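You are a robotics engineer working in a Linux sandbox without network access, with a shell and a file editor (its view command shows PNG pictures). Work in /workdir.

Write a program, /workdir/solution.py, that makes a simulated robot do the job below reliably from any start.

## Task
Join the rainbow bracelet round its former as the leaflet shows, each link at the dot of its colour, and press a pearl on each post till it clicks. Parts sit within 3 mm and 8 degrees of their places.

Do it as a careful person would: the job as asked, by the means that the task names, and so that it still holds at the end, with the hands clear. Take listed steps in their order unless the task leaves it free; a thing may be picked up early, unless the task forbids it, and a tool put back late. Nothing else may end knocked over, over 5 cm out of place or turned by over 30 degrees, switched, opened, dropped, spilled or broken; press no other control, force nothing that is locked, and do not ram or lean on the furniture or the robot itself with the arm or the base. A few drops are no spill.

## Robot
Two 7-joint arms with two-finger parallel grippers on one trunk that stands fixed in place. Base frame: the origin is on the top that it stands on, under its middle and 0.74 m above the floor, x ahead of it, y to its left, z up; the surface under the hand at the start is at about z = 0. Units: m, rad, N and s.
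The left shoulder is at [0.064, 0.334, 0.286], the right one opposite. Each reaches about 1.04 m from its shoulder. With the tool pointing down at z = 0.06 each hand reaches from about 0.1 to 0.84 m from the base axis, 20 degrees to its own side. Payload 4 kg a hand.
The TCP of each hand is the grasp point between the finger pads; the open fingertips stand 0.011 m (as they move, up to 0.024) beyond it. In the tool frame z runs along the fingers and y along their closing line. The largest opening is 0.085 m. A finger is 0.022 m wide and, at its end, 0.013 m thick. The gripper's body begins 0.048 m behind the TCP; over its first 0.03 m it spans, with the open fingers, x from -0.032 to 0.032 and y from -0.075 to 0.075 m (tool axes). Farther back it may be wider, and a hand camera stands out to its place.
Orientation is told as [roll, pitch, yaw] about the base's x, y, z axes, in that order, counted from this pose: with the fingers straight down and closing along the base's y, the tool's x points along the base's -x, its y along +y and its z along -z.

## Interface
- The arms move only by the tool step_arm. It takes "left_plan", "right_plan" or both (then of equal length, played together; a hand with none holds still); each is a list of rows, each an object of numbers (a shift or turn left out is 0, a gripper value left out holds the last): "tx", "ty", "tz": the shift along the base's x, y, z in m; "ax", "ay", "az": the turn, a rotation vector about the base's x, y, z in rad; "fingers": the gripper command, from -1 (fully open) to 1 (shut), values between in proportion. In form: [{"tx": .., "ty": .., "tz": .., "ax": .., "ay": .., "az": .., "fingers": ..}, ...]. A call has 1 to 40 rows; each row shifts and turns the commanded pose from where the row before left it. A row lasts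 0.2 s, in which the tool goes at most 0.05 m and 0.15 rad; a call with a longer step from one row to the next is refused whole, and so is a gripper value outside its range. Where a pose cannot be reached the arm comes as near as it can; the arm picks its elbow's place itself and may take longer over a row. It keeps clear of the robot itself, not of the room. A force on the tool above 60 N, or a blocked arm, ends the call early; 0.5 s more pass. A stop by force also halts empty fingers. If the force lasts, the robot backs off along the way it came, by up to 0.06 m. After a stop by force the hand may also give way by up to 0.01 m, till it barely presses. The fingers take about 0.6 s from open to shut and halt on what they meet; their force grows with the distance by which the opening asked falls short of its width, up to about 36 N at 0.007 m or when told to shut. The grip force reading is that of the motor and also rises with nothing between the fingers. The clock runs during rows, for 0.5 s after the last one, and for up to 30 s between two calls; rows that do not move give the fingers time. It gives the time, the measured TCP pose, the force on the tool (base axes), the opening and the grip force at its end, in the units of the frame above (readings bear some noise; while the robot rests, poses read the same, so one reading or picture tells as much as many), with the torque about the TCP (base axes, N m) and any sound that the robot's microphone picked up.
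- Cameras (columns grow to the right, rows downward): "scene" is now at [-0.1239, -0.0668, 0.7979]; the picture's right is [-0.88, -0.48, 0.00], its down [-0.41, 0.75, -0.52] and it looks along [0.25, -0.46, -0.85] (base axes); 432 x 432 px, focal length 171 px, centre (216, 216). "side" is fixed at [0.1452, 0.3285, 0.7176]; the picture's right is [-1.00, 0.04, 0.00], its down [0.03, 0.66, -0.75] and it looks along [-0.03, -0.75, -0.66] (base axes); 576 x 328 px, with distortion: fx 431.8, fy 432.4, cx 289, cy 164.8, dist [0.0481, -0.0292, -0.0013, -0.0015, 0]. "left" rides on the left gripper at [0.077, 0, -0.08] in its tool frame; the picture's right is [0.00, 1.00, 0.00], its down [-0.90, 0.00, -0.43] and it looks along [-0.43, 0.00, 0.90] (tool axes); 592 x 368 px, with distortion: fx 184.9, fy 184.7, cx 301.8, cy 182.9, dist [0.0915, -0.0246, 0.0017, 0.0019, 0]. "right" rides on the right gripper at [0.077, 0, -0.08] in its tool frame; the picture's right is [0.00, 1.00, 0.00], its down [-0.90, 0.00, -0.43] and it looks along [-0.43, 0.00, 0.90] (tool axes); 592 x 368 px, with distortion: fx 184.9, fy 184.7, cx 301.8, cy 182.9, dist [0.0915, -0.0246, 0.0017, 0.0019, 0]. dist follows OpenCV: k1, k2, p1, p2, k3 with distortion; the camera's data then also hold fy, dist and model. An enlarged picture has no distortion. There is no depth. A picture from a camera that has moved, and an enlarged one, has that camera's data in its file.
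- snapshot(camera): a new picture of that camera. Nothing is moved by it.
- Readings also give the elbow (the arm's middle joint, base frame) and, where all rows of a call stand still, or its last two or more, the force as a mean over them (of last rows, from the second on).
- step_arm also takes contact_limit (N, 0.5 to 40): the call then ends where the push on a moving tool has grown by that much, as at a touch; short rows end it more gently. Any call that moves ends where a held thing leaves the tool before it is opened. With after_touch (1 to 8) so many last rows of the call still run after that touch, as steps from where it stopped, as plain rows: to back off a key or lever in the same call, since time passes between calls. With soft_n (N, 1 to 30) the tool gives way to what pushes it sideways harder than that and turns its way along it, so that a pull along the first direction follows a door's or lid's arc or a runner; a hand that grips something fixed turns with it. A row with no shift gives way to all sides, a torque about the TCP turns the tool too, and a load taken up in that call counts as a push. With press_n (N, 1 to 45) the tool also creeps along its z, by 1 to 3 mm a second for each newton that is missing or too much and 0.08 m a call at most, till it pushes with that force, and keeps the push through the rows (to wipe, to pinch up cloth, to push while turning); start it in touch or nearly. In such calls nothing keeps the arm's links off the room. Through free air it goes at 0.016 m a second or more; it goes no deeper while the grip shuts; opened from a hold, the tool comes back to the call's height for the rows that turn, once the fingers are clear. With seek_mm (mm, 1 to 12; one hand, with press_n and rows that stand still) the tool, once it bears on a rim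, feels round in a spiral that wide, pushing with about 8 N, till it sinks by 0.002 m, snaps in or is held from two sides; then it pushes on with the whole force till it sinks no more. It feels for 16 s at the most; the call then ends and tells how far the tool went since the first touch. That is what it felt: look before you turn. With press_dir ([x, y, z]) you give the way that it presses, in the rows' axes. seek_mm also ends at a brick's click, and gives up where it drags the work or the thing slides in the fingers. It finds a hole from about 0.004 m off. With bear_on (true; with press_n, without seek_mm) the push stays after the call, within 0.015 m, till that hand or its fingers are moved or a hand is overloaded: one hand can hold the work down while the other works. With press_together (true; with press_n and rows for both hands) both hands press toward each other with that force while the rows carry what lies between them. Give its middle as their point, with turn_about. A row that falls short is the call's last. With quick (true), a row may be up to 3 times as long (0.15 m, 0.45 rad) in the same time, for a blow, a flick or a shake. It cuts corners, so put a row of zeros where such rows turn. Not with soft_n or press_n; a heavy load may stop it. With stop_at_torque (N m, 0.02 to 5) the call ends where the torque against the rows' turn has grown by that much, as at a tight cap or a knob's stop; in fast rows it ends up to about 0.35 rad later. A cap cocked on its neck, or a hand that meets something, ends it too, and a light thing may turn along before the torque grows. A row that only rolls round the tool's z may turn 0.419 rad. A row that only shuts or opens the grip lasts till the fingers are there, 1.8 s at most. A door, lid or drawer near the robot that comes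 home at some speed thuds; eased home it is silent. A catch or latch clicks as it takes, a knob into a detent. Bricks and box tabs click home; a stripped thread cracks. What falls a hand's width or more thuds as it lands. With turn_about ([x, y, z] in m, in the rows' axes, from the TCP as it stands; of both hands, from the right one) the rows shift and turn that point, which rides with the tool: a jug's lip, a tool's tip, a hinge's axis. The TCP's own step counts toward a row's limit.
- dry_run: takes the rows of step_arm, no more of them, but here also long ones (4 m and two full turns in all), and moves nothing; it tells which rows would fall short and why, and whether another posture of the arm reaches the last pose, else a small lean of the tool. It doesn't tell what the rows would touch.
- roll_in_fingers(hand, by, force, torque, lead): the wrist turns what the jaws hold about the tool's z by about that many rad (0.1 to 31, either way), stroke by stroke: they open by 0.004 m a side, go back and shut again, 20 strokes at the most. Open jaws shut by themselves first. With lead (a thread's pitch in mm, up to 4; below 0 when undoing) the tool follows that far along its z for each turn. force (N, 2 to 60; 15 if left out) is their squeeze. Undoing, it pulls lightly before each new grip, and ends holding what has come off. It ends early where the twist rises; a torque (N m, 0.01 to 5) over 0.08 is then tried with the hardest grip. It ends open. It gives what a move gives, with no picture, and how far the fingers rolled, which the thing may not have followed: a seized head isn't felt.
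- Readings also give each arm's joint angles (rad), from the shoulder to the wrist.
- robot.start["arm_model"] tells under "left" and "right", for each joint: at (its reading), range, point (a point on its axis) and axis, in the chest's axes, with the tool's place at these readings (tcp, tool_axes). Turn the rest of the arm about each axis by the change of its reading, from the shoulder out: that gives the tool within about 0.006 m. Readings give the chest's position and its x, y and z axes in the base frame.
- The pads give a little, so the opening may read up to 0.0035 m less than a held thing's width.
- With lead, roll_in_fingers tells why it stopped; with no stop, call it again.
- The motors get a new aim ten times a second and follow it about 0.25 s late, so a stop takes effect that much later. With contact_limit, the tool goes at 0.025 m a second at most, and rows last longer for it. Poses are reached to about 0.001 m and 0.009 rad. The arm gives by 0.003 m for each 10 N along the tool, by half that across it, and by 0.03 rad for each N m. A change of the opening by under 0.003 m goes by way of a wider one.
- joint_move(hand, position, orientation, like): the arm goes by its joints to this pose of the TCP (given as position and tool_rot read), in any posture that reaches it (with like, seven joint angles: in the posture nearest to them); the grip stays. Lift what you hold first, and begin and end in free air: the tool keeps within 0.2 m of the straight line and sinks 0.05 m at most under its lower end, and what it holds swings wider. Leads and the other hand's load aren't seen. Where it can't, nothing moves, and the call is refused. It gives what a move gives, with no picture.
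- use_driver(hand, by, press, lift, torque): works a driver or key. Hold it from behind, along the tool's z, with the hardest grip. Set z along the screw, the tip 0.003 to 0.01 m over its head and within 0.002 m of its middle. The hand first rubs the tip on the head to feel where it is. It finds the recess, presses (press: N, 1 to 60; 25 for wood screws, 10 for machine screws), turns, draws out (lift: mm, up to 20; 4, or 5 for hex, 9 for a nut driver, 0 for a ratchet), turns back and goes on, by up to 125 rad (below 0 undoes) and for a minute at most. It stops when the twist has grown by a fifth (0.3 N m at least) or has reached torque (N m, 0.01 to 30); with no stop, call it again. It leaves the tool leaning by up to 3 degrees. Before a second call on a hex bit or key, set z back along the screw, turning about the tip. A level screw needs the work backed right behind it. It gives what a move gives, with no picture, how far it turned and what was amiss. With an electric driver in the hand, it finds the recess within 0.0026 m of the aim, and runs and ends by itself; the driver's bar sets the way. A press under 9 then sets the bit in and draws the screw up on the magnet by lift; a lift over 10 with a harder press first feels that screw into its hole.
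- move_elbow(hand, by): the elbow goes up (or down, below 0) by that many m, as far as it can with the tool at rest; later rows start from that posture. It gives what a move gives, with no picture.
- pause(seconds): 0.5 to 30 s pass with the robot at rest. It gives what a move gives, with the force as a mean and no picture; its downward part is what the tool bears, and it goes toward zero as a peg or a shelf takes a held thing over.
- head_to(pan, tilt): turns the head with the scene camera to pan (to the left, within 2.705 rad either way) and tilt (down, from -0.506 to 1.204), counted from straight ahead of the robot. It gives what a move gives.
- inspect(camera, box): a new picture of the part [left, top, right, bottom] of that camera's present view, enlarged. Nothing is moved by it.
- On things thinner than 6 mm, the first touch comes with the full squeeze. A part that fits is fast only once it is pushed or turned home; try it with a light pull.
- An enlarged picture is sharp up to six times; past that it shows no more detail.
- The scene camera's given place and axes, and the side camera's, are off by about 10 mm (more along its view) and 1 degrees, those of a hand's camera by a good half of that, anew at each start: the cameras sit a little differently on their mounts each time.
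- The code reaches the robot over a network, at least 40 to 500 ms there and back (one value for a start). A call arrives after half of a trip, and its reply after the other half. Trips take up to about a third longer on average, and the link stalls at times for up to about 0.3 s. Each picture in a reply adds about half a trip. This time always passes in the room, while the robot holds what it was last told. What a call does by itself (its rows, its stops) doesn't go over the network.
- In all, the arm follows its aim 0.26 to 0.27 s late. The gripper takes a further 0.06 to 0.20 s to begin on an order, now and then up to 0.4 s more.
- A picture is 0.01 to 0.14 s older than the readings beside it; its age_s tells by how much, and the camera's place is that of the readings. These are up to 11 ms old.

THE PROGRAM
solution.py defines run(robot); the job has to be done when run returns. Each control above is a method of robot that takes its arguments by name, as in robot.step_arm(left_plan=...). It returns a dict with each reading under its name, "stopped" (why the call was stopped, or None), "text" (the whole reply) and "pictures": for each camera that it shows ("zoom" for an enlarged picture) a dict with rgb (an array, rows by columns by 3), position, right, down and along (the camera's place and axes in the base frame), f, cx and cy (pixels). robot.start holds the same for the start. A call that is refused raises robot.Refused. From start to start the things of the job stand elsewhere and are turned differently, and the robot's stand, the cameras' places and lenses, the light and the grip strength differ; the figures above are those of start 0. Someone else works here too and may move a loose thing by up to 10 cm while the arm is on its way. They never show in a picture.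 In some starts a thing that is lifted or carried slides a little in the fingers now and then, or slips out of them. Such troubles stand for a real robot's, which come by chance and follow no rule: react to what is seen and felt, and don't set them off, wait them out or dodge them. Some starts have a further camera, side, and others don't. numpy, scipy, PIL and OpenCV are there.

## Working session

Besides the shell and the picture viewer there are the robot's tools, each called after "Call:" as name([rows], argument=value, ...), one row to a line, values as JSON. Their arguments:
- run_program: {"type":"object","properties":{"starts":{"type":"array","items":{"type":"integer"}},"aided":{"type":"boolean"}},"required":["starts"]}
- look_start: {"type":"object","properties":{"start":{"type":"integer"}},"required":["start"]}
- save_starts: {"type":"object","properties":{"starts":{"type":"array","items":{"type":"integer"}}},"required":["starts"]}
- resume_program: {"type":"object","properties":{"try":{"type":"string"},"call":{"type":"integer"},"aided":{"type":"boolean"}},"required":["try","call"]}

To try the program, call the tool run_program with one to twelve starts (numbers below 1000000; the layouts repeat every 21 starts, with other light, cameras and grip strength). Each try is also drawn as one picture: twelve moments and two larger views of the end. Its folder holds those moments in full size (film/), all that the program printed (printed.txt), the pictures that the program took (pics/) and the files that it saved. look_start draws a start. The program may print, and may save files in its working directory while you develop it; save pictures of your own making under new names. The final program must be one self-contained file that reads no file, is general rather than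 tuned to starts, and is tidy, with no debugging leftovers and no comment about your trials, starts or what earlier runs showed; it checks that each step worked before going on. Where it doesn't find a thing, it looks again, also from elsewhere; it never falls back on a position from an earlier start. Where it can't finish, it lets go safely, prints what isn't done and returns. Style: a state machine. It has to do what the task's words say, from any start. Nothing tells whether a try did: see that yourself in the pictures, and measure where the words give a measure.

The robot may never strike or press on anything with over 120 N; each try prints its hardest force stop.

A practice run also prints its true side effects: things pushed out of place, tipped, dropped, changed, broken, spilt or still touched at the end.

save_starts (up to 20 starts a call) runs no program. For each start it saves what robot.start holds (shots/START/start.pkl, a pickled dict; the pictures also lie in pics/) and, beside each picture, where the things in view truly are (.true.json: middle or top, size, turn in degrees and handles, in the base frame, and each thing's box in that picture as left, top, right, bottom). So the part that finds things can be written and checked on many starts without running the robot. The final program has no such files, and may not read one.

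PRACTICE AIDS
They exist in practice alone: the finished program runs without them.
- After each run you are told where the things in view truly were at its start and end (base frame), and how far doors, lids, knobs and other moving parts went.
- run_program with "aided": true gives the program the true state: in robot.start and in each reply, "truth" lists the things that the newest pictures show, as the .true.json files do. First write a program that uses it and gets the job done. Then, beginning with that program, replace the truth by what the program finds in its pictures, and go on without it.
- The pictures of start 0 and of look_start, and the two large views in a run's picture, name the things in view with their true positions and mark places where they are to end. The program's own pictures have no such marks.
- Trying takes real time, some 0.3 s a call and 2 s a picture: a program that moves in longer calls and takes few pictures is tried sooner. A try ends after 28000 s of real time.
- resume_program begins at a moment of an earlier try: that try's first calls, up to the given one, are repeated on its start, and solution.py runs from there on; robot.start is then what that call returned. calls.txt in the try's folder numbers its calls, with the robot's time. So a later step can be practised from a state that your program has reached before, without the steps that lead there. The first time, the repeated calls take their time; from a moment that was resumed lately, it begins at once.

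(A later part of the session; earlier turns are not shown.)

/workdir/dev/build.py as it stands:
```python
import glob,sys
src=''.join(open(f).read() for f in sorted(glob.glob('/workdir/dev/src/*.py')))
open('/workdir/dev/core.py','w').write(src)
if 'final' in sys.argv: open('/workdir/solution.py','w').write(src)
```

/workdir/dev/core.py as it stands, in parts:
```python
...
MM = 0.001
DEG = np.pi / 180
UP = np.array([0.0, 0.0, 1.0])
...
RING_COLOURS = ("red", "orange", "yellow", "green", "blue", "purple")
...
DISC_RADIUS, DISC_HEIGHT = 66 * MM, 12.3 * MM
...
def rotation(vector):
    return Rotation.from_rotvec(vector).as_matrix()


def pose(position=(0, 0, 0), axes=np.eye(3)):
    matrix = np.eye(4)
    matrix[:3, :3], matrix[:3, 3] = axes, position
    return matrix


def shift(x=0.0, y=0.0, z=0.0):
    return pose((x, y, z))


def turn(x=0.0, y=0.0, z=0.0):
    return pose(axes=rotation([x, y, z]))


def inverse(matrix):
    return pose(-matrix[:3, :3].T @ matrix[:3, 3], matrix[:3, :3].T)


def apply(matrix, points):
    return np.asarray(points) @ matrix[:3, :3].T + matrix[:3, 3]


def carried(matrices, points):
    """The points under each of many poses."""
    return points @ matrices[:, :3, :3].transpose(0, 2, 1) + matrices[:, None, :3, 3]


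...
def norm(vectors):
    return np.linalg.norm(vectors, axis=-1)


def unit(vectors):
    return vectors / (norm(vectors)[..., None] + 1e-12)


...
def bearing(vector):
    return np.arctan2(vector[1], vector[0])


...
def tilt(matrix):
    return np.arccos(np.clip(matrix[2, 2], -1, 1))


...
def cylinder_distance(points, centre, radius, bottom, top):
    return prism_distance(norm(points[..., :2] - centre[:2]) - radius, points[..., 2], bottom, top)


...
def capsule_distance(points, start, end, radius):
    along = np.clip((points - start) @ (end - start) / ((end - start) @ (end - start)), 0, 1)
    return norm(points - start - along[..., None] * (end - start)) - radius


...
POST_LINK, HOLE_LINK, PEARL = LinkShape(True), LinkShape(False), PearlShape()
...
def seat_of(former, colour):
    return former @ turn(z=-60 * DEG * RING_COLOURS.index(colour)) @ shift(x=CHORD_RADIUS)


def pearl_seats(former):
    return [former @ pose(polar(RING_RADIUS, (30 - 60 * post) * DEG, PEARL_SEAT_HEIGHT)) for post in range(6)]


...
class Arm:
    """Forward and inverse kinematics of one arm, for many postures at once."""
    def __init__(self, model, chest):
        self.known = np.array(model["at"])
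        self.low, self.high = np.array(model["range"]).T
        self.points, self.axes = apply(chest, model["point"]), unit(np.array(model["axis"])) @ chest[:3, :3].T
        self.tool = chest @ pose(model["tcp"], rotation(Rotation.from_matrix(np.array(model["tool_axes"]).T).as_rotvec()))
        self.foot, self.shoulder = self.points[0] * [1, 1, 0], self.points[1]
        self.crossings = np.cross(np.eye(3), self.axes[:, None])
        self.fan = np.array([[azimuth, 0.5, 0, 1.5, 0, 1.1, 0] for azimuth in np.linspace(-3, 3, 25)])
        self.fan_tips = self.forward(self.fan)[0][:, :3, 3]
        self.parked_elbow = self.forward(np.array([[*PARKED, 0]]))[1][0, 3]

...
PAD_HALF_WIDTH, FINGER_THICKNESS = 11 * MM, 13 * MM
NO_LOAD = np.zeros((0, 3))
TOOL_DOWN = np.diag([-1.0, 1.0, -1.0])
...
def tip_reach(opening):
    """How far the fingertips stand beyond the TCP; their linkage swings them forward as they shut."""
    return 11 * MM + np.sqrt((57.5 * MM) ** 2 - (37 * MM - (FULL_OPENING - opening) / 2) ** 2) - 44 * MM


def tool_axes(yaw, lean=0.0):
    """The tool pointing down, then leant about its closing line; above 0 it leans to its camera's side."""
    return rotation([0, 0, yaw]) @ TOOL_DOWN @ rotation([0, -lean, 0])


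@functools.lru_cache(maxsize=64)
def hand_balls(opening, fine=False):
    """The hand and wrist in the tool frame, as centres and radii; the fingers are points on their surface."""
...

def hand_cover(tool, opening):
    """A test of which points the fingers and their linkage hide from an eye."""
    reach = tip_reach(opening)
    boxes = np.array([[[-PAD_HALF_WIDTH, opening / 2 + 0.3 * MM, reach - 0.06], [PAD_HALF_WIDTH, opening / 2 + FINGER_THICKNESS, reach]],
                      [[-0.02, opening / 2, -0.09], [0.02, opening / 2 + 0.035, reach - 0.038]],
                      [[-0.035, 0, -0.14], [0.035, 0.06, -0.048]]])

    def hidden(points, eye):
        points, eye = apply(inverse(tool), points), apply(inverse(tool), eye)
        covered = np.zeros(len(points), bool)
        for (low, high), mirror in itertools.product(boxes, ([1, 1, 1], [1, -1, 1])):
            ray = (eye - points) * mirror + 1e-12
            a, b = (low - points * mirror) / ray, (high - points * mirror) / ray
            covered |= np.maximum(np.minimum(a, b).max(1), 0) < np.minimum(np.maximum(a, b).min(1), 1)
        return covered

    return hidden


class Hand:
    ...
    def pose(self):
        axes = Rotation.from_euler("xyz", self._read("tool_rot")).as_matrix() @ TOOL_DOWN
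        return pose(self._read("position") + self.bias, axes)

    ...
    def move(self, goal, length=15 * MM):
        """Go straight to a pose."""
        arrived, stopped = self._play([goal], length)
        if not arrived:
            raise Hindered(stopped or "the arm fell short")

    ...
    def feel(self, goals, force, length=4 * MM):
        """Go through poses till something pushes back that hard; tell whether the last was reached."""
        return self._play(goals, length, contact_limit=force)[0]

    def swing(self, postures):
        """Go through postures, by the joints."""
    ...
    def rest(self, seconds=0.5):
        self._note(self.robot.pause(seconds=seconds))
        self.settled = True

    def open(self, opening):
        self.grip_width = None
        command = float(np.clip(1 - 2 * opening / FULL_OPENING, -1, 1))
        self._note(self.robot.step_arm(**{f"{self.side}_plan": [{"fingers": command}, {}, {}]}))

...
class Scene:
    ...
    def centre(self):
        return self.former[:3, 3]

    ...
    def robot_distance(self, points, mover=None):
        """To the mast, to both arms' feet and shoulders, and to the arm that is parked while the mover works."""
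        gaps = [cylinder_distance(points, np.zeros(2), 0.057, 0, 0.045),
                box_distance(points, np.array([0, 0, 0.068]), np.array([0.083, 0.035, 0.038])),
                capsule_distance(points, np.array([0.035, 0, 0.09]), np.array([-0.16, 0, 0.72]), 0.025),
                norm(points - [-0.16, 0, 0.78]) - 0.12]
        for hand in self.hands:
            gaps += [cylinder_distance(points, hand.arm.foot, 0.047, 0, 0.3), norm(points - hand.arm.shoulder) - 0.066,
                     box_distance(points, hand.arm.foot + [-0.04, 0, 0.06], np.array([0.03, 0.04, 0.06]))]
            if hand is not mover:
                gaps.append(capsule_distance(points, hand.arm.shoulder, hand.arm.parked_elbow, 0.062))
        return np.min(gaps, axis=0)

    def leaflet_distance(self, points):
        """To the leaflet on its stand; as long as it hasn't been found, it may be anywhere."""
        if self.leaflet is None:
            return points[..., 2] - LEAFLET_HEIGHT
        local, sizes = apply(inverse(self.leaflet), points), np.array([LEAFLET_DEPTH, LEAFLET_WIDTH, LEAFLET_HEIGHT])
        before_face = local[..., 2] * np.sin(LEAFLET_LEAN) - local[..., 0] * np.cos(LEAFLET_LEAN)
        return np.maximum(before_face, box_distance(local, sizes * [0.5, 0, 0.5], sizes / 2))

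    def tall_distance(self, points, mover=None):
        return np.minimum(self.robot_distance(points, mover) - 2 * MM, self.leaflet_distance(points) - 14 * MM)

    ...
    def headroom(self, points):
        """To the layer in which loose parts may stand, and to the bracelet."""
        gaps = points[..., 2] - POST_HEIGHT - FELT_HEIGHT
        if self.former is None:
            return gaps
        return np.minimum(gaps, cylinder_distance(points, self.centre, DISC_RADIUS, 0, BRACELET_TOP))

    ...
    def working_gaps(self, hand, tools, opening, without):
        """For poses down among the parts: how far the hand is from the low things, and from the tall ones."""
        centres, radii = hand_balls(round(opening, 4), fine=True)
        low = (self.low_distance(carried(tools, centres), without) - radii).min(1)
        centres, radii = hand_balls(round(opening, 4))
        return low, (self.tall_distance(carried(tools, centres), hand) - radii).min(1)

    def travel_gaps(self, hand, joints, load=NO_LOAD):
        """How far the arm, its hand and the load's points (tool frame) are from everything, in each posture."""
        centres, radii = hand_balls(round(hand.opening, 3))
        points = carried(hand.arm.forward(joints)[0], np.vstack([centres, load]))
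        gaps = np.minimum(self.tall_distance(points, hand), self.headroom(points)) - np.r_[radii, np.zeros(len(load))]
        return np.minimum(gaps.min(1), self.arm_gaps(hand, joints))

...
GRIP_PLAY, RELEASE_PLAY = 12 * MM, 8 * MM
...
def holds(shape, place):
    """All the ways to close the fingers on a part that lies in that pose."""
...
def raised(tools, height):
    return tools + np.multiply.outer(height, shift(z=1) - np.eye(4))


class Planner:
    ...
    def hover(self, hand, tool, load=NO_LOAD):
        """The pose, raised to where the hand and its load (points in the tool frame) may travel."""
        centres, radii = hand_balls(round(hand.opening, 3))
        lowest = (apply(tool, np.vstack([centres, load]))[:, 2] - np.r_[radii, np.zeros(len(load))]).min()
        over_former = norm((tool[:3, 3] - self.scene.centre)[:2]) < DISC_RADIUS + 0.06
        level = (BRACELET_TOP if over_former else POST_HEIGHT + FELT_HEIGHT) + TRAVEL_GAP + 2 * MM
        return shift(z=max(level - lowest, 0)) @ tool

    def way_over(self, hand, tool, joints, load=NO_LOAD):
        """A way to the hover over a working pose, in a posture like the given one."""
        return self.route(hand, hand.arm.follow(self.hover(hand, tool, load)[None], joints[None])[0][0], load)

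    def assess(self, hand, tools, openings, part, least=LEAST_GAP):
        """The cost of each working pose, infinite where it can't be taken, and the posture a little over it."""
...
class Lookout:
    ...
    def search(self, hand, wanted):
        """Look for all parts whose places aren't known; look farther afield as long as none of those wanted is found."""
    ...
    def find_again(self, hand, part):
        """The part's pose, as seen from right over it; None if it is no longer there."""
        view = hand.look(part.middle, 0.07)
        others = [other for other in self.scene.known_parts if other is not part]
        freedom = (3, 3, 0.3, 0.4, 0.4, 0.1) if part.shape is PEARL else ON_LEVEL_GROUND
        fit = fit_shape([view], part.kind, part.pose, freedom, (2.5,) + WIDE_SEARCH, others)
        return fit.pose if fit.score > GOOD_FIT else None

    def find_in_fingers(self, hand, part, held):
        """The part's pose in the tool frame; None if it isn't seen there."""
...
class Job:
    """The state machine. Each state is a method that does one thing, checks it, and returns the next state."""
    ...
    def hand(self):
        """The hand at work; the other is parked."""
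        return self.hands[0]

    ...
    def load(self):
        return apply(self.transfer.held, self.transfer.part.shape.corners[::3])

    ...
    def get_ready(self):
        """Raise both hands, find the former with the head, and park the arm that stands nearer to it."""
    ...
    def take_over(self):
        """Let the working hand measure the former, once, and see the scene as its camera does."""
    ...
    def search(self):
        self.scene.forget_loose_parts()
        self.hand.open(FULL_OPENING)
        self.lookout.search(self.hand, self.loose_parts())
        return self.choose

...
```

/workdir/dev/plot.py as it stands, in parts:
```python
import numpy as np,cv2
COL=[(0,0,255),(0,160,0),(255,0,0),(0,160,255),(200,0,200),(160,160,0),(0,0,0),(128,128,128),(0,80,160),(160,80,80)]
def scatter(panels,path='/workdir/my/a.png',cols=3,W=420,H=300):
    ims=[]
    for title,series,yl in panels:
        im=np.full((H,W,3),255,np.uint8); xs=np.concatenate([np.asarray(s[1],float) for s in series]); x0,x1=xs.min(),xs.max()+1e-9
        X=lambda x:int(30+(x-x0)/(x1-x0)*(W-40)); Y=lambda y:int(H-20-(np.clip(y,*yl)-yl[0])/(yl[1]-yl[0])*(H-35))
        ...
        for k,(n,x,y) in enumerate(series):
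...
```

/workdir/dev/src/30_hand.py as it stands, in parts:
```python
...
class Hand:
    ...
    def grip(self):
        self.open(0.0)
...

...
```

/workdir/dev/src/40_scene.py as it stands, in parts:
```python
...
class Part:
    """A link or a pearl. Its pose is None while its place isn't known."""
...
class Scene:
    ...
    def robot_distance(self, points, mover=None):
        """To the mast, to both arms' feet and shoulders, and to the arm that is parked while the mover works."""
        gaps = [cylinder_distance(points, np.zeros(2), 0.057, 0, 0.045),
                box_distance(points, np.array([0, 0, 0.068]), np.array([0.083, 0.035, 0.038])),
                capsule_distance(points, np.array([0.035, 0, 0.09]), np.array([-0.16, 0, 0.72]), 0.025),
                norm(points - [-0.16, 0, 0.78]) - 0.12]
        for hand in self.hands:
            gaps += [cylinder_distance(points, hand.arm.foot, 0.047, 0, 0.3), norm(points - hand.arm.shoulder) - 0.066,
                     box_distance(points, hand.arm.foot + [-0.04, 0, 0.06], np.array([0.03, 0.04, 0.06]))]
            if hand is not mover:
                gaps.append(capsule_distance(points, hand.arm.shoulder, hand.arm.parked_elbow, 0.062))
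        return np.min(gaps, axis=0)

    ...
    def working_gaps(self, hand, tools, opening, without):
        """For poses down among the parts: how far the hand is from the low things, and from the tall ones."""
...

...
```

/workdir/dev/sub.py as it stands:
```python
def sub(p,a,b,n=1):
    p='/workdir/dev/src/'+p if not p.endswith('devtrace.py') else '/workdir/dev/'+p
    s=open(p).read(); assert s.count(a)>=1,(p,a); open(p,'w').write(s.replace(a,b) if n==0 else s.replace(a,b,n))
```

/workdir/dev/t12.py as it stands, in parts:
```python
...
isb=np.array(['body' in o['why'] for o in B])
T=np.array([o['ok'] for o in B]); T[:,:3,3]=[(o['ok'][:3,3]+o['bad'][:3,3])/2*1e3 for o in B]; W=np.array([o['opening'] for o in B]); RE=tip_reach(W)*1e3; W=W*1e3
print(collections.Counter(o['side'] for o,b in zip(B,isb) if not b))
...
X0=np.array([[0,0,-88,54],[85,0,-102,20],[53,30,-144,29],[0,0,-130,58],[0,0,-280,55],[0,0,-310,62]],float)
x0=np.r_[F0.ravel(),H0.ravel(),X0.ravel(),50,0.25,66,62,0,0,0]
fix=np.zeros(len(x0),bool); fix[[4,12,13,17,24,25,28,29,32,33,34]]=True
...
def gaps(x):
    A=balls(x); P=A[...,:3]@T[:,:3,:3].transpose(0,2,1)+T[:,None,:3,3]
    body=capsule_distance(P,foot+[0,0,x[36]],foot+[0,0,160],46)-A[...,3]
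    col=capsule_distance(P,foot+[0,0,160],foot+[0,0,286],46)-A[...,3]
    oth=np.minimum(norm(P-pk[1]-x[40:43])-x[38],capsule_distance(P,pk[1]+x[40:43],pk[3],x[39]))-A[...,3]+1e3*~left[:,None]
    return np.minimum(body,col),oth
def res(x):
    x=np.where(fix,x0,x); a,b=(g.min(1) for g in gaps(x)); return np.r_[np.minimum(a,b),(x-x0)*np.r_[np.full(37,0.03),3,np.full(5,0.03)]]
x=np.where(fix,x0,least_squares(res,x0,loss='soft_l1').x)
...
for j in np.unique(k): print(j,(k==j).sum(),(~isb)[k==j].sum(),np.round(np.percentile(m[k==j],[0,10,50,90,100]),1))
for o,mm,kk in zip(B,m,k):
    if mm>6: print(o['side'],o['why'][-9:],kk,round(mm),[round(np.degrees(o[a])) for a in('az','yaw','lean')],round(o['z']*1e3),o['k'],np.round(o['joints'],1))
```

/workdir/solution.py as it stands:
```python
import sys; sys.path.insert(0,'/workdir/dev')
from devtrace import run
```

```bash
cd /workdir/dev
python3 - <<'EOF'
from core import *
import pickle
for s in (0,1,2,3,8,12,20,33):
    st=pickle.load(open(f'/workdir/shots/{s}/start.pkl','rb')); ch=pose(st['chest position'],np.array(st['chest axes']).T)
    a=Arm(st['arm_model']['right'],ch); print(s,np.round(a.points[0]*1e3,1),np.round(a.shoulder*1e3,1),a.axes[0].round(3),st['chest position'],st['right_joint angles'][0])
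EOF
python3 - <<'EOF'
s=open('/workdir/dev/t12.py').read()
s=s.replace("T[:,:3,3]=[(o['ok'][:3,3]+o['bad'][:3,3])/2*1e3 for o in B]","T[:,:3,3]=[(o['bad'][:3,3]+unit(o['ok'][:3,3]-o['bad'][:3,3])*float(re.search(r'short by ([\\d.]+)',o['text']).group(1)))*1e3 for o in B]")
s=s.replace("66,62,0,0,0]","66,62,0,0,0,0,0,46]").replace("np.full(5,0.03)","np.full(8,0.03)")
s=s.replace("body=capsule_distance(P,foot+[0,0,x[36]],foot+[0,0,160],46)","foot=np.array([64+x[43],-334+x[44],0]); body=capsule_distance(P,foot+[0,0,x[36]],foot+[0,0,160],46)").replace("foot+[0,0,286],46)","foot+[0,0,286],x[45])")
s=s[:s.index("for o,mm,kk")]
open('/workdir/dev/t13.py','w').write(s)
EOF
python3 t13.py | tail -22
```

```text
0 [  60.  -330.   157.5] [  62.4 -334.8  285.8] [0. 0. 1.] [0.0, -0.0, 0.2858] 0.459
1 [  60.3 -330.   157.4] [  60.5 -335.4  285.7] [0. 0. 1.] [0.0002, -0.0, 0.2857] 0.037
2 [  60.  -330.1  157.5] [  58.4 -335.2  285.8] [0. 0. 1.] [-0.0, -0.0001, 0.2858] -0.293
3 [  60.3 -330.2  157.4] [  59.5 -335.5  285.7] [0. 0. 1.] [0.0002, -0.0002, 0.2857] -0.152
8 [  59.9 -329.9  157.5] [  63.6 -333.8  285.8] [0. 0. 1.] [-0.0001, 0.0001, 0.2858] 0.756
12 [  60.2 -329.8  157.4] [  60.4 -335.2  285.7] [0. 0. 1.] [0.0001, 0.0002, 0.2857] 0.042
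20 [  60.  -330.1  157.6] [  59.5 -335.4  285.9] [0. 0. 1.] [-0.0, -0.0001, 0.2859] -0.098
33 [  59.9 -330.   157.6] [  59.9 -335.4  285.9] [0. 0. 1.] [-0.0001, 0.0, 0.2859] -0.009
[-7.1 -4.8 -2.6 -0.7  0.   0.7  2.1  3.3 84.9] 0.9981532779316713
[-9.2 -7.  -5.5 -2.1 -0.3  1.7  5.   6.8  6.9] 0.7407407407407407
[[   5.7    6.3   -6.1   17.1]
 [   0.    31.2  -42.1   16.1]
 [  10.6   21.8  -51.8   15.2]
 [   0.     0.   -87.4   61.1]
 [  74.8    0.  -106.5   33.2]
 [  51.2   28.4 -143.6   33.5]
 [   0.     0.  -125.8   67.2]
 [   0.     0.  -283.7   31.2]
 [   0.     0.  -310.    62.9]] [ 50.62   0.5   49.78  49.78  17.94 -24.72  12.76   0.27   1.15  44.76]
0 262 0 [-6.2 -1.  -0.   1.4 42.8]
1 270 0 [-7.1 -1.2  0.   1.4  3.3]
2 253 2 [-2.6 -1.2  0.   1.2 84.9]
5 1 0 [0. 0. 0. 0. 0.]
6 50 1 [-6.  -3.3 -0.1  2.7  3.7]
7 68 2 [-5.9 -2.   0.1  1.5  2.6]
8 30 15 [-3.5 -2.1  0.1  1.2 15.1]
9 222 56 [-5.8 -3.2  0.   2.1 15.1]
11 25 25 [-9.2 -6.2 -0.   3.8  6.9]
12 1 0 [-3.9 -3.9 -3.9 -3.9 -3.9]
13 9 7 [-6.1 -3.8 -0.2  5.4  6.2]
```

```bash
cd /workdir/dev
python3 - <<'EOF'
from sub import sub
s=open('src/30_hand.py').read()
a=s.index('@functools.lru_cache(maxsize=64)\ndef hand_balls'); b=s.index('def hand_cover')
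s=s[:a]+'''def mirrored(half):
    balls = np.vstack([half, np.array(half) * [1, -1, 1, 1]])
    balls = np.unique(balls + 0.0, axis=0)
    return balls[:, :3], balls[:, 3]


@functools.lru_cache(maxsize=64)
def hand_surface(opening):
    """The front of the hand in the tool frame, as centres and radii; the fingers are points on their surface."""
    reach = tip_reach(opening)
    fingers = [(x * PAD_HALF_WIDTH / 3, opening / 2 + y * FINGER_THICKNESS / 3, reach - back * MM, 0)
               for x in range(-3, 4) for y in range(4) for back in (0, 4, 8, 13, 19, 27, 36)
               if back == 0 or abs(x) == 3 or y in (0, 3)]
    return mirrored(fingers + [(0, opening / 2 + 0.017, reach - 0.046, 0.015), (0, opening / 4 + 0.032, -0.06, 0.024),
                               (0, 0, -0.088, 0.043), (0, 0, -0.115, 0.043), (0.08, 0, -0.09, 0.022), (0.055, 0.028, -0.145, 0.025)])


@functools.lru_cache(maxsize=64)
def hand_balls(opening):
    """The hand and wrist as the robot keeps them off its own body, which is KEEP_OFF larger than they are."""
    y, z = opening / 2 / MM, tip_reach(opening) / MM
    half = [(x, y + 6.3, z - 6, 17.2) for x in (-5.8, 5.8)] + [(x, y + 22, -52, 16) for x in (-10, 10)]
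    half += [(0, y + 12, z - 24, 20), (0, y + 31, z - 42, 16.5), (0, 0, -87, 61), (77, 0, -102, 34), (51, 28, -144, 34)]
    half += [(0, 0, back, radius) for back, radius in zip(np.linspace(-126, -310, 7), (66, 62, 58, 58, 58, 58, 66))]
    return mirrored(np.array(half) * MM)


'''+s[b:]
s=s.replace("NO_LOAD = np.zeros((0, 3))","KEEP_OFF = 8 * MM\nNO_LOAD = np.zeros((0, 3))")
open('src/30_hand.py','w').write(s)
sub('25_arm.py',"self.foot, self.shoulder = self.points[0] * [1, 1, 0], self.points[1]","self.foot = self.points[0] * [1, 1, 0] + [4.2 * MM, np.copysign(3 * MM, self.points[0, 1]), 0]\n        self.shoulder = self.points[0] * [1, 1, 0] + self.points[1] * UP")
sub('40_scene.py',"gaps += [cylinder_distance(points, hand.arm.foot, 0.047, 0, 0.3), norm(points - hand.arm.shoulder) - 0.066,",
 "gaps += [capsule_distance(points, hand.arm.foot + 0.05 * UP, hand.arm.shoulder * UP + hand.arm.foot, 0.046),\n                     cylinder_distance(points, hand.arm.shoulder, 0.044, 0, 0.05), norm(points - hand.arm.shoulder) - 0.066,")
sub('40_scene.py',"return np.minimum(self.robot_distance(points, mover) - 2 * MM, self.leaflet_distance(points) - 14 * MM)","return np.minimum(self.robot_distance(points, mover), self.leaflet_distance(points) - 8 * MM)")
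sub('40_scene.py',"hand_balls(round(opening, 4), fine=True)","hand_surface(round(opening, 4))")
sub('40_scene.py',"""        gaps = np.minimum(self.tall_distance(points, hand), self.headroom(points)) - np.r_[radii, np.zeros(len(load))]
""","""        radii = np.r_[radii, np.zeros(len(load))]
        gaps = np.minimum(self.tall_distance(points, hand) - radii, self.headroom(points) - np.maximum(radii - KEEP_OFF, 0))
""")
sub('50_planner.py',"np.r_[radii, np.zeros(len(load))]).min()","np.r_[radii - KEEP_OFF, np.zeros(len(load))]).min()")
EOF
python3 build.py; cat > off.py <<'EOF'
"""offline scene helper"""
from core import *
import pickle
class FakeRobot:
    class Refused(Exception): pass
    def __init__(s,n): s.start=pickle.load(open(f'/workdir/shots/{n}/start.pkl','rb'))
def make(n,centre,red,seated=('red',),leaflet=None):
    job=Job(FakeRobot(n)); sc=job.scene
    sc.former=pose((*centre,DISC_HEIGHT),rotation([0,0,red*DEG]))
    sc.leaflet=leaflet if leaflet is not None else pose((centre[0]+0.2,centre[1]+0.2,0),rotation([0,0,45*DEG]))
    for c in seated: sc.links[c].pose,sc.links[c].seated=seat_of(sc.former,c),True
    return job
EOF
cat > t14.py <<'EOF'
from off import *
import re
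O=pickle.load(open('ko_all.pkl','rb')); job=make(12,(0.1552,-0.340),45); sc=job.scene; H={h.side:h for h in job.hands}
for why in ('body','other'):
  g=[]
  for o in O:
    if why in o['why'] and 3<o['k']<41:
        T=o['bad'].copy(); T[:3,3]+=unit(o['ok'][:3,3]-o['bad'][:3,3])*float(re.search(r'short by ([\d.]+)',o['text']).group(1))
        c,r=hand_balls(round(o['opening'],4)); d=sc.robot_distance(apply(T,c),H[o['side']])-r; g.append((d.min()*1e3,r[d.argmin()]*1e3))
  g=np.array(g)
  for r in np.unique(g[:,1]): print(why,round(r,1),(g[:,1]==r).sum(),np.round(np.percentile(g[g[:,1]==r,0],[0,10,50,90,98,100]),1))
EOF
python3 t14.py
```

```text
body 16.0 4 [-1.9 -1.5 -0.8  1.3  2.   2.2]
body 16.5 229 [-3.  -1.7 -0.5  0.6  1.5  3.3]
body 17.2 511 [-15.4  -2.9  -0.5   0.9   1.7   2.8]
body 20.0 2 [-3.3 -2.7 -0.4  2.   2.5  2.6]
body 34.0 98 [-12.2  -6.8  -4.4  -1.3  -0.3   0.5]
body 58.0 141 [-26.2 -14.8  -7.5  -1.    0.5   5. ]
body 61.0 44 [-7.4 -3.3  0.3  2.2  2.7  2.9]
body 62.0 9 [-12.7  -8.6  -3.7  -0.9   1.3   1.9]
body 66.0 45 [-28.1  -8.7   0.7   2.1   4.1  16.1]
other 34.0 13 [-12.  -10.8  -5.   -1.1  -0.    0.2]
other 58.0 80 [-35.2 -28.7 -13.1  -5.5  -3.4  -2.8]
other 62.0 4 [-7.2 -6.5 -5.  -4.3 -4.1 -4. ]
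other 66.0 11 [-32.7 -31.2 -10.5  -2.6  -0.8  -0.4]
```

```bash
cd /workdir/dev; python3 - <<'EOF'
from sub import sub
sub('40_scene.py',"norm(points - hand.arm.shoulder) - 0.066","norm(points - hand.arm.shoulder) - 0.06")
sub('40_scene.py',"hand.arm.parked_elbow, 0.062","hand.arm.parked_elbow, 0.056")
sub('30_hand.py',"(0, 0, -87, 61)","(0, 0, -87, 62)")
sub('30_hand.py',"(66, 62, 58,","(67, 62, 58,")
EOF
python3 build.py; python3 t14.py | tail -8; cat > t15.py <<'EOF'
from off import *
import sys
def search(job,kind,seat,grip,spins,leans,asides,highers,drops,label):
    sc=job.scene; part=Part(kind,seat); R=job.hands[1]; shape=part.shape; old=shape.grips
    import core; core.LEANS=np.array(leans)*DEG
    out=[]
    for a,h in itertools.product(asides,highers):
        shape.grips=[grip._replace(variants=((a,h),))]
        for sp in spins:
          for hold in holds(shape,seat@turn(z=sp*DEG)):
            for d in drops: out.append((a,h,d,shift(z=d*MM)@hold.tool))
    shape.grips=old
    T=np.array([o[3] for o in out]); c,r=hand_balls(round(grip.width+RELEASE_PLAY,4))
    t0=(sc.tall_distance(carried(T,c),R)-r).min(1); t1=(sc.tall_distance(carried(raised(T,50*MM),c),R)-r).min(1); k=np.flatnonzero(t0>-1*MM)
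    low=sc.working_gaps(R,T[k],grip.width+RELEASE_PLAY,part)[0]; rows=[]
    for j,l in zip(k,low):
        if l<0.8*MM: continue
        P=apply(inverse(T[j]),apply(shift(z=out[j][2]*MM)@seat,np.array([[0,0,z*MM] for z in (np.arange(3,8,.5) if kind=='pearl' else np.arange(11,28,.5))])))
        inside=np.minimum(PAD_HALF_WIDTH-np.abs(P[:,0]),tip_reach(grip.width)-P[:,2])
        rows.append((inside.max()*1e3,(inside>0).sum()*.5,t0[j]*1e3,t1[j]*1e3,l*1e3,*out[j][:3],np.degrees(np.arctan2(-T[j][2,0],-T[j][2,2])),np.degrees(bearing(T[j][:3,1]))))
    rows=np.array(rows); print(label,len(rows),'depth cover tall tallHover low aside higher drop lean closing')
    for d in drops:
      for t in (0,1.5,3,5):
        s=rows[(rows[:,2]>t)&(rows[:,7]==d)] if len(rows) else rows
        if len(s): print(' ',t,np.round(s[np.argmax(s[:,0]+0.1*s[:,1])],1))
np.set_printoptions(suppress=True,linewidth=150)
job=make(12,(0.1552,-0.340),45); sc=job.scene
search(job,'blue',seat_of(sc.former,'blue'),POST_LINK.grips[1],[0],range(20,66,5),np.arange(-14,15,1),np.arange(0,12,1.5),[0],'blue')
job=make(12,(0.1552,-0.340),45,RING_COLOURS); sc=job.scene
seat=min(pearl_seats(sc.former),key=lambda s:norm(s[:3,3]-job.hands[1].arm.foot))
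search(job,'pearl',seat,PEARL.grips[0],[0,10,20],range(15,66,5),np.arange(-12,13,1),np.arange(-3,5,1),[0,4],'pearl')
EOF
python3 t15.py
```

```text
body 66.0 8 [-28.1 -18.2  -8.7  -4.8  -2.5  -2. ]
body 67.0 94 [-5.1 -3.3 -0.3  1.1  1.9 15.1]
other 16.5 3 [-1.2 -1.  -0.1 -0.  -0.  -0. ]
other 34.0 14 [-9.  -6.  -3.4 -0.1  0.8  1. ]
other 58.0 70 [-29.2 -22.9  -7.6  -1.6   1.6   3.2]
other 62.0 2 [-6.7 -6.3 -4.7 -3.2 -2.8 -2.8]
other 66.0 11 [-26.7 -25.2  -4.5   3.4   5.2   5.6]
other 67.0 8 [-2.8 -2.1 -1.4 -0.1  0.1  0.1]
blue 344 depth cover tall tallHover low aside higher drop lean closing
  0 [   4.     7.     0.3   -0.5    5.7    9.     0.     0.    30.  -105. ]
  1.5 [   3.1    4.5    1.5    1.     3.5   11.     0.     0.    40.  -105. ]
  3 [   1.6    6.     3.2    2.3    4.3   11.     0.     0.    25.  -105. ]
  5 [   0.2    1.     5.1    4.4    2.5   14.     0.     0.    30.  -105. ]
pearl 782 depth cover tall tallHover low aside higher drop lean closing
  0 [  -0.8    0.     0.9    0.8    1.6   12.    -1.     0.    25.  -105. ]
  1.5 [  -3.6    0.     2.     2.     1.5   11.    -1.     0.    60.  -105. ]
  3 [  -5.4    0.     3.5    3.5    2.5   12.     0.     0.    60.  -105. ]
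  5 [  -7.6    0.     5.6    5.6    1.3   12.     2.     0.    65.  -105. ]
  0 [   1.1    1.5    0.5    0.5    3.6   10.    -3.     4.    25.  -105. ]
  1.5 [   0.3    0.5    2.5    2.5    3.6   12.    -3.     4.    25.  -105. ]
  3 [  -4.1    0.     3.2    3.2    2.3   12.    -1.     4.    65.  -105. ]
  5 [  -7.6    0.     5.6    5.6    5.3   12.     2.     4.    65.  -105. ]
```

```bash
cd /workdir
cat > dev/ex2.py <<'EOF'
import sys,pickle; sys.path.insert(0,'/workdir/dev')
from core import *
def run(robot):
    job=Job(robot); job.get_ready(); job.take_over(); sc,pl,lo,h=job.scene,job.planner,job.lookout,job.hand
    lo.search(h,sc.pearls); lean=25*DEG
    for part,height in zip([p for p in sc.pearls if p.pose is not None],(8.0,8.7,9.3,9.9,10.5,9.0)):
        # the upper corner stands 2.5 mm beyond the pearl's axis; the tip edge crosses the axis at that height
        def tool_for(place,yaw):
            ax=tool_axes(yaw,-lean); side=unit(ax[:,2]*[1,1,0])
            corner=place[:3,3]+side*2.5*MM+UP*(height*MM+2.5*MM*np.tan(lean))
            return pose(corner-ax@[PAD_HALF_WIDTH*np.sign(ax[2,0]),0,tip_reach(0.0128)],ax)
        yaws=np.arange(12)*30*DEG; T=np.array([shift(z=3*MM)@tool_for(part.pose,y) for y in yaws])
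        c,q=pl.assess(h,T,np.full(12,0.025),part); c+=0.2*np.abs(q-h.joints).max(1); k=c.argmin()
        if np.isinf(c[k]): print('skip'); continue
        h.open(0.022); h.swing(pl.way_over(h,T[k],q[k])); part.pose=lo.find_again(h,part)
        if part.pose is None: print('lost'); continue
        tool=tool_for(part.pose,yaws[k]); over=pl.hover(h,tool)
        ok=h.feel([shift(z=-6*MM)@over,tool],4.0); h.grip(); w=h.opening; P=h.pose; h.grip_width=None
        rel=apply(inverse(P),part.middle); out=f'h {height} reached {ok} off {np.round((P-tool)[:3,3]*1e3,1)} w {w*1e3:.1f}'
        try:
            h.move(shift(z=0.012)@h.aim,4*MM); h.move(shift(x=0.02)@h.aim); h.move(shift(x=-0.02)@h.aim); h.rest(4)
        except Hindered as e: out+=' '+str(e)[:60]
        out+=f' after {h.opening*1e3:.1f}'
        if h.opening>0.005:
            held=lo.find_in_fingers(h,part,inverse(P)@part.pose)
            if held is not None:
                e=apply(inverse(held),[[PAD_HALF_WIDTH*s,0,tip_reach(h.opening)] for s in(1,-1)]); d=e[1]-e[0]; t=-(e[0,:2]@d[:2])/(d[:2]@d[:2])
                out+=f' edge over axis {(e[0]+t*d)[2]*1e3:.1f} from corner {min(t,1-t)*22:.1f} tilt {tilt(h.pose@held)/DEG:.1f}'
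            h.feel([shift(z=-2*MM)@tool],4.0,2.5*MM); h.feel([shift(z=-8*MM)@h.aim],14,2*MM); out+=f' pressed to {(h.pose-P)[2,3]*1e3:.1f} w {h.opening*1e3:.1f}'
        print(out); h.open(0.024); h.move(over)
EOF
printf "import sys; sys.path.insert(0,'/workdir/dev')\nfrom ex2 import run\n" > solution.py
```

```text
(no output)
```

Call:
run_program(starts=[23,29,33])

```text
start 23: the program ran to its end; ended at 183 s after 108 calls; force stops 0; side effects: none; picture: runs/024_start23/film.png
truly, at the start (base frame, m): bracelet link middle [0.223, -0.39, 0.011], turned 15.0 degrees; bracelet link middle [0.014, -0.135, 0.015], turned 44.0 degrees; bracelet link middle [0.042, -0.094, 0.011], turned -135.0 degrees; bracelet link middle [0.301, -0.371, 0.015], turned 55.0 degrees; bracelet link middle [0.417, -0.41, 0.011], turned 50.0 degrees; pearl cap middle [0.112, -0.084, 0.011], turned -37.0 degrees; pearl cap middle [0.152, -0.114, 0.011], turned -37.0 degrees; pearl cap middle [0.192, -0.144, 0.011], turned -37.0 degrees; pearl cap middle [0.232, -0.174, 0.011], turned -37.0 degrees; pearl cap middle [0.272, -0.204, 0.011], turned -37.0 degrees; pearl cap middle [0.312, -0.234, 0.011], turned -37.0 degrees; rainbow bracelet leaflet middle [0.408, -0.038, 0.133], turned -56.0 degrees
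truly, at the end (base frame, m): bracelet link middle [0.223, -0.39, 0.011], turned 15.0 degrees; bracelet link middle [0.014, -0.135, 0.015], turned 44.0 degrees; bracelet link middle [0.042, -0.094, 0.011], turned -135.0 degrees; bracelet link middle [0.301, -0.371, 0.015], turned 55.0 degrees; bracelet link middle [0.417, -0.41, 0.011], turned 50.0 degrees; pearl cap middle [0.107, -0.08, 0.011], turned -31.0 degrees; pearl cap middle [0.149, -0.111, 0.011], turned -40.0 degrees; pearl cap middle [0.188, -0.14, 0.011], turned -43.0 degrees; pearl cap middle [0.227, -0.172, 0.011], turned -37.0 degrees; pearl cap middle [0.269, -0.204, 0.011], turned -33.0 degrees; pearl cap middle [0.312, -0.229, 0.011], turned -39.0 degrees; felt pearl pad middle [0.209, -0.155, 0.003], turned -37.0 degrees; starter link middle [0.179, -0.245, 0.027], turned 45.0 degrees; rainbow bracelet leaflet middle [0.408, -0.038, 0.133], turned -56.0 degrees
h 8.0 reached True off [ 0.7 -0.4  0.7] w 0.1 after 0.1
h 8.7 reached True off [-0.2  0.1  0.7] w 0.1 stopped in row 3 (left hand): the held thing left the tool;  after 0.1
h 9.3 reached True off [-0.  -0.4  0.5] w 0.0 after 0.0
h 9.9 reached True off [0.2 0.1 0.2] w 0.1 after 0.1
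h 10.5 reached True off [ 0.5 -0.5  0. ] w 0.0 after 0.0
h 9.0 reached True off [ 0.3 -0.9  0.3] w 0.2 stopped in row 3 (left hand): the held thing left the tool;  after 0.2

start 29: the program ran to its end; ended at 185 s after 101 calls; force stops 0; side effects: none; picture: runs/024_start29/film.png
truly, at the start (base frame, m): bracelet link middle [0.457, 0.209, 0.011], turned 178.0 degrees; bracelet link middle [0.315, -0.125, 0.015], turned -179.0 degrees; bracelet link middle [0.401, -0.165, 0.011], turned 24.0 degrees; bracelet link middle [0.406, 0.191, 0.015], turned -137.0 degrees; bracelet link middle [0.423, 0.285, 0.011], turned -145.0 degrees; pearl cap middle [0.317, -0.039, 0.011], turned 91.0 degrees; pearl cap middle [0.316, 0.011, 0.011], turned 91.0 degrees; pearl cap middle [0.315, 0.061, 0.011], turned 91.0 degrees; pearl cap middle [0.314, 0.111, 0.011], turned 91.0 degrees; pearl cap middle [0.313, 0.161, 0.011], turned 91.0 degrees; pearl cap middle [0.312, 0.211, 0.011], turned 91.0 degrees; starter link middle [0.396, 0.05, 0.027], turned -180.0 degrees; felt pearl pad middle [0.315, 0.086, 0.003], turned 91.0 degrees; rainbow bracelet leaflet middle [0.169, -0.023, 0.133], turned 89.0 degrees
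truly, at the end (base frame, m): bracelet link middle [0.457, 0.209, 0.011], turned 178.0 degrees; bracelet link middle [0.315, -0.125, 0.015], turned -179.0 degrees; bracelet link middle [0.401, -0.165, 0.011], turned 24.0 degrees; bracelet link middle [0.406, 0.191, 0.015], turned -137.0 degrees; bracelet link middle [0.423, 0.285, 0.011], turned -145.0 degrees; pearl cap middle [0.312, -0.039, 0.011], turned 88.0 degrees; pearl cap middle [0.312, 0.01, 0.011], turned 93.0 degrees; pearl cap middle [0.309, 0.059, 0.011], turned 91.0 degrees; pearl cap middle [0.309, 0.109, 0.011], turned 91.0 degrees; pearl cap middle [0.307, 0.161, 0.011], turned 90.0 degrees; pearl cap middle [0.304, 0.212, 0.011], turned 84.0 degrees; felt pearl pad middle [0.31, 0.084, 0.003], turned 92.0 degrees; starter link middle [0.396, 0.05, 0.027], turned -180.0 degrees; rainbow bracelet leaflet middle [0.169, -0.023, 0.133], turned 89.0 degrees; sealed paste pot middle [0.0, 0.55, 0.042], turned 90.0 degrees; masking tape roll middle [-0.02, 0.45, 0.012], turned 90.0 degrees
h 8.0 reached True off [0.8 0.9 2.1] w 0.1 stopped in row 3 (right hand): the held thing left the tool; after 0.1
h 8.7 reached True off [-0.1  0.5  1.3] w 0.0 stopped in row 3 (right hand): the held thing left the tool; after 0.0
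h 9.3 reached True off [-0.4  1.3  0.6] w 0.1 stopped in row 3 (right hand): the held thing left the tool; after 0.1
h 9.9 reached True off [ 0.7 -0.7  0.9] w 0.0 stopped in row 3 (right hand): the held thing left the tool; after 0.0
h 10.5 reached True off [-0.5 -0.2  0.7] w 0.1 stopped in row 3 (right hand): the held thing left the tool; after 0.1
h 9.0 reached True off [-0.3 -0.9  1.5] w 0.0 after 0.0

start 33: the program ran to its end; ended at 158 s after 92 calls; force stops 0; side effects: none; picture: runs/024_start33/film.png
truly, at the start (base frame, m): bracelet link middle [0.222, -0.489, 0.011], turned 50.0 degrees; bracelet link middle [0.116, -0.152, 0.015], turned 72.0 degrees; bracelet link middle [0.11, -0.214, 0.011], turned -135.0 degrees; bracelet link middle [0.101, -0.43, 0.015], turned 83.0 degrees; bracelet link middle [0.327, -0.564, 0.011], turned 64.0 degrees; pearl cap middle [0.246, -0.218, 0.011], turned -58.0 degrees; pearl cap middle [0.272, -0.26, 0.011], turned -58.0 degrees; pearl cap middle [0.299, -0.303, 0.011], turned -58.0 degrees; pearl cap middle [0.325, -0.345, 0.011], turned -58.0 degrees; pearl cap middle [0.352, -0.387, 0.011], turned -58.0 degrees; pearl cap middle [0.379, -0.43, 0.011], turned -58.0 degrees; rainbow bracelet leaflet middle [0.392, -0.081, 0.133], turned -40.0 degrees; felt pearl pad middle [0.312, -0.324, 0.003], turned -58.0 degrees; sealed paste pot middle [0.813, -0.389, 0.042], turned -45.0 degrees; masking tape roll middle [0.757, -0.304, 0.012], turned -45.0 degrees; starter link middle [0.179, -0.316, 0.027], turned 45.0 degrees
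truly, at the end (base frame, m): bracelet link middle [0.222, -0.489, 0.011], turned 50.0 degrees; bracelet link middle [0.116, -0.152, 0.015], turned 72.0 degrees; bracelet link middle [0.11, -0.214, 0.011], turned -135.0 degrees; bracelet link middle [0.101, -0.43, 0.015], turned 83.0 degrees; bracelet link middle [0.327, -0.564, 0.011], turned 64.0 degrees; pearl cap middle [0.248, -0.226, 0.011], turned -59.0 degrees; pearl cap middle [0.274, -0.269, 0.011], turned -59.0 degrees; pearl cap middle [0.301, -0.311, 0.011], turned -59.0 degrees; pearl cap middle [0.328, -0.354, 0.011], turned -57.0 degrees; pearl cap middle [0.357, -0.397, 0.011], turned -70.0 degrees; pearl cap middle [0.382, -0.444, 0.011], turned -52.0 degrees; starter link middle [0.179, -0.316, 0.027], turned 45.0 degrees; felt pearl pad middle [0.314, -0.338, 0.003], turned -59.0 degrees; rainbow bracelet leaflet middle [0.392, -0.081, 0.133], turned -40.0 degrees
h 8.0 reached True off [-0.3 -0.   0.3] w 0.0 after 0.0
h 8.7 reached True off [ 0.4  0.6 -0.9] w 0.0 after 0.0
h 9.3 reached True off [-0.   0.4 -0.1] w 0.0 stopped in row 3 (left hand): the held thing left the tool;  after 0.0
lost
lost
lost
```

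```bash
cd /workdir
python3 - <<'EOF'
s=open('dev/ex2.py').read()
s=s.replace("lean=25*DEG","lean=10*DEG").replace("(8.0,8.7,9.3,9.9,10.5,9.0)","((3,1.5),(3,0.5),(2,1.5),(2,0.5),(1,1.5),(3,-0.7))")
a=s.index("            ax=tool_axes"); b=s.index("        yaws=")
s=s[:a]+"""            ax=tool_axes(yaw,-lean)
            return pose(apply(place,PEARL.middle)-ax@[(PAD_HALF_WIDTH-height[0]*MM)*np.sign(ax[2,0]),0,tip_reach(0.0128)-height[1]*MM],ax)
"""+s[b:]
a=s.index("                e=apply(inverse(held)"); b=s.index("            h.feel([shift(z=-2*MM)@tool]")
s=s[:a]+"""                m=apply(held,PEARL.middle); out+=f' a {11-abs(m[0])*1e3:.1f} b {(tip_reach(h.opening)-m[2])*1e3:.1f} tilt {tilt(h.pose@held)/DEG:.1f}'
"""+s[b:]
open('dev/ex2.py','w').write(s)
EOF
```

```text
(no output)
```

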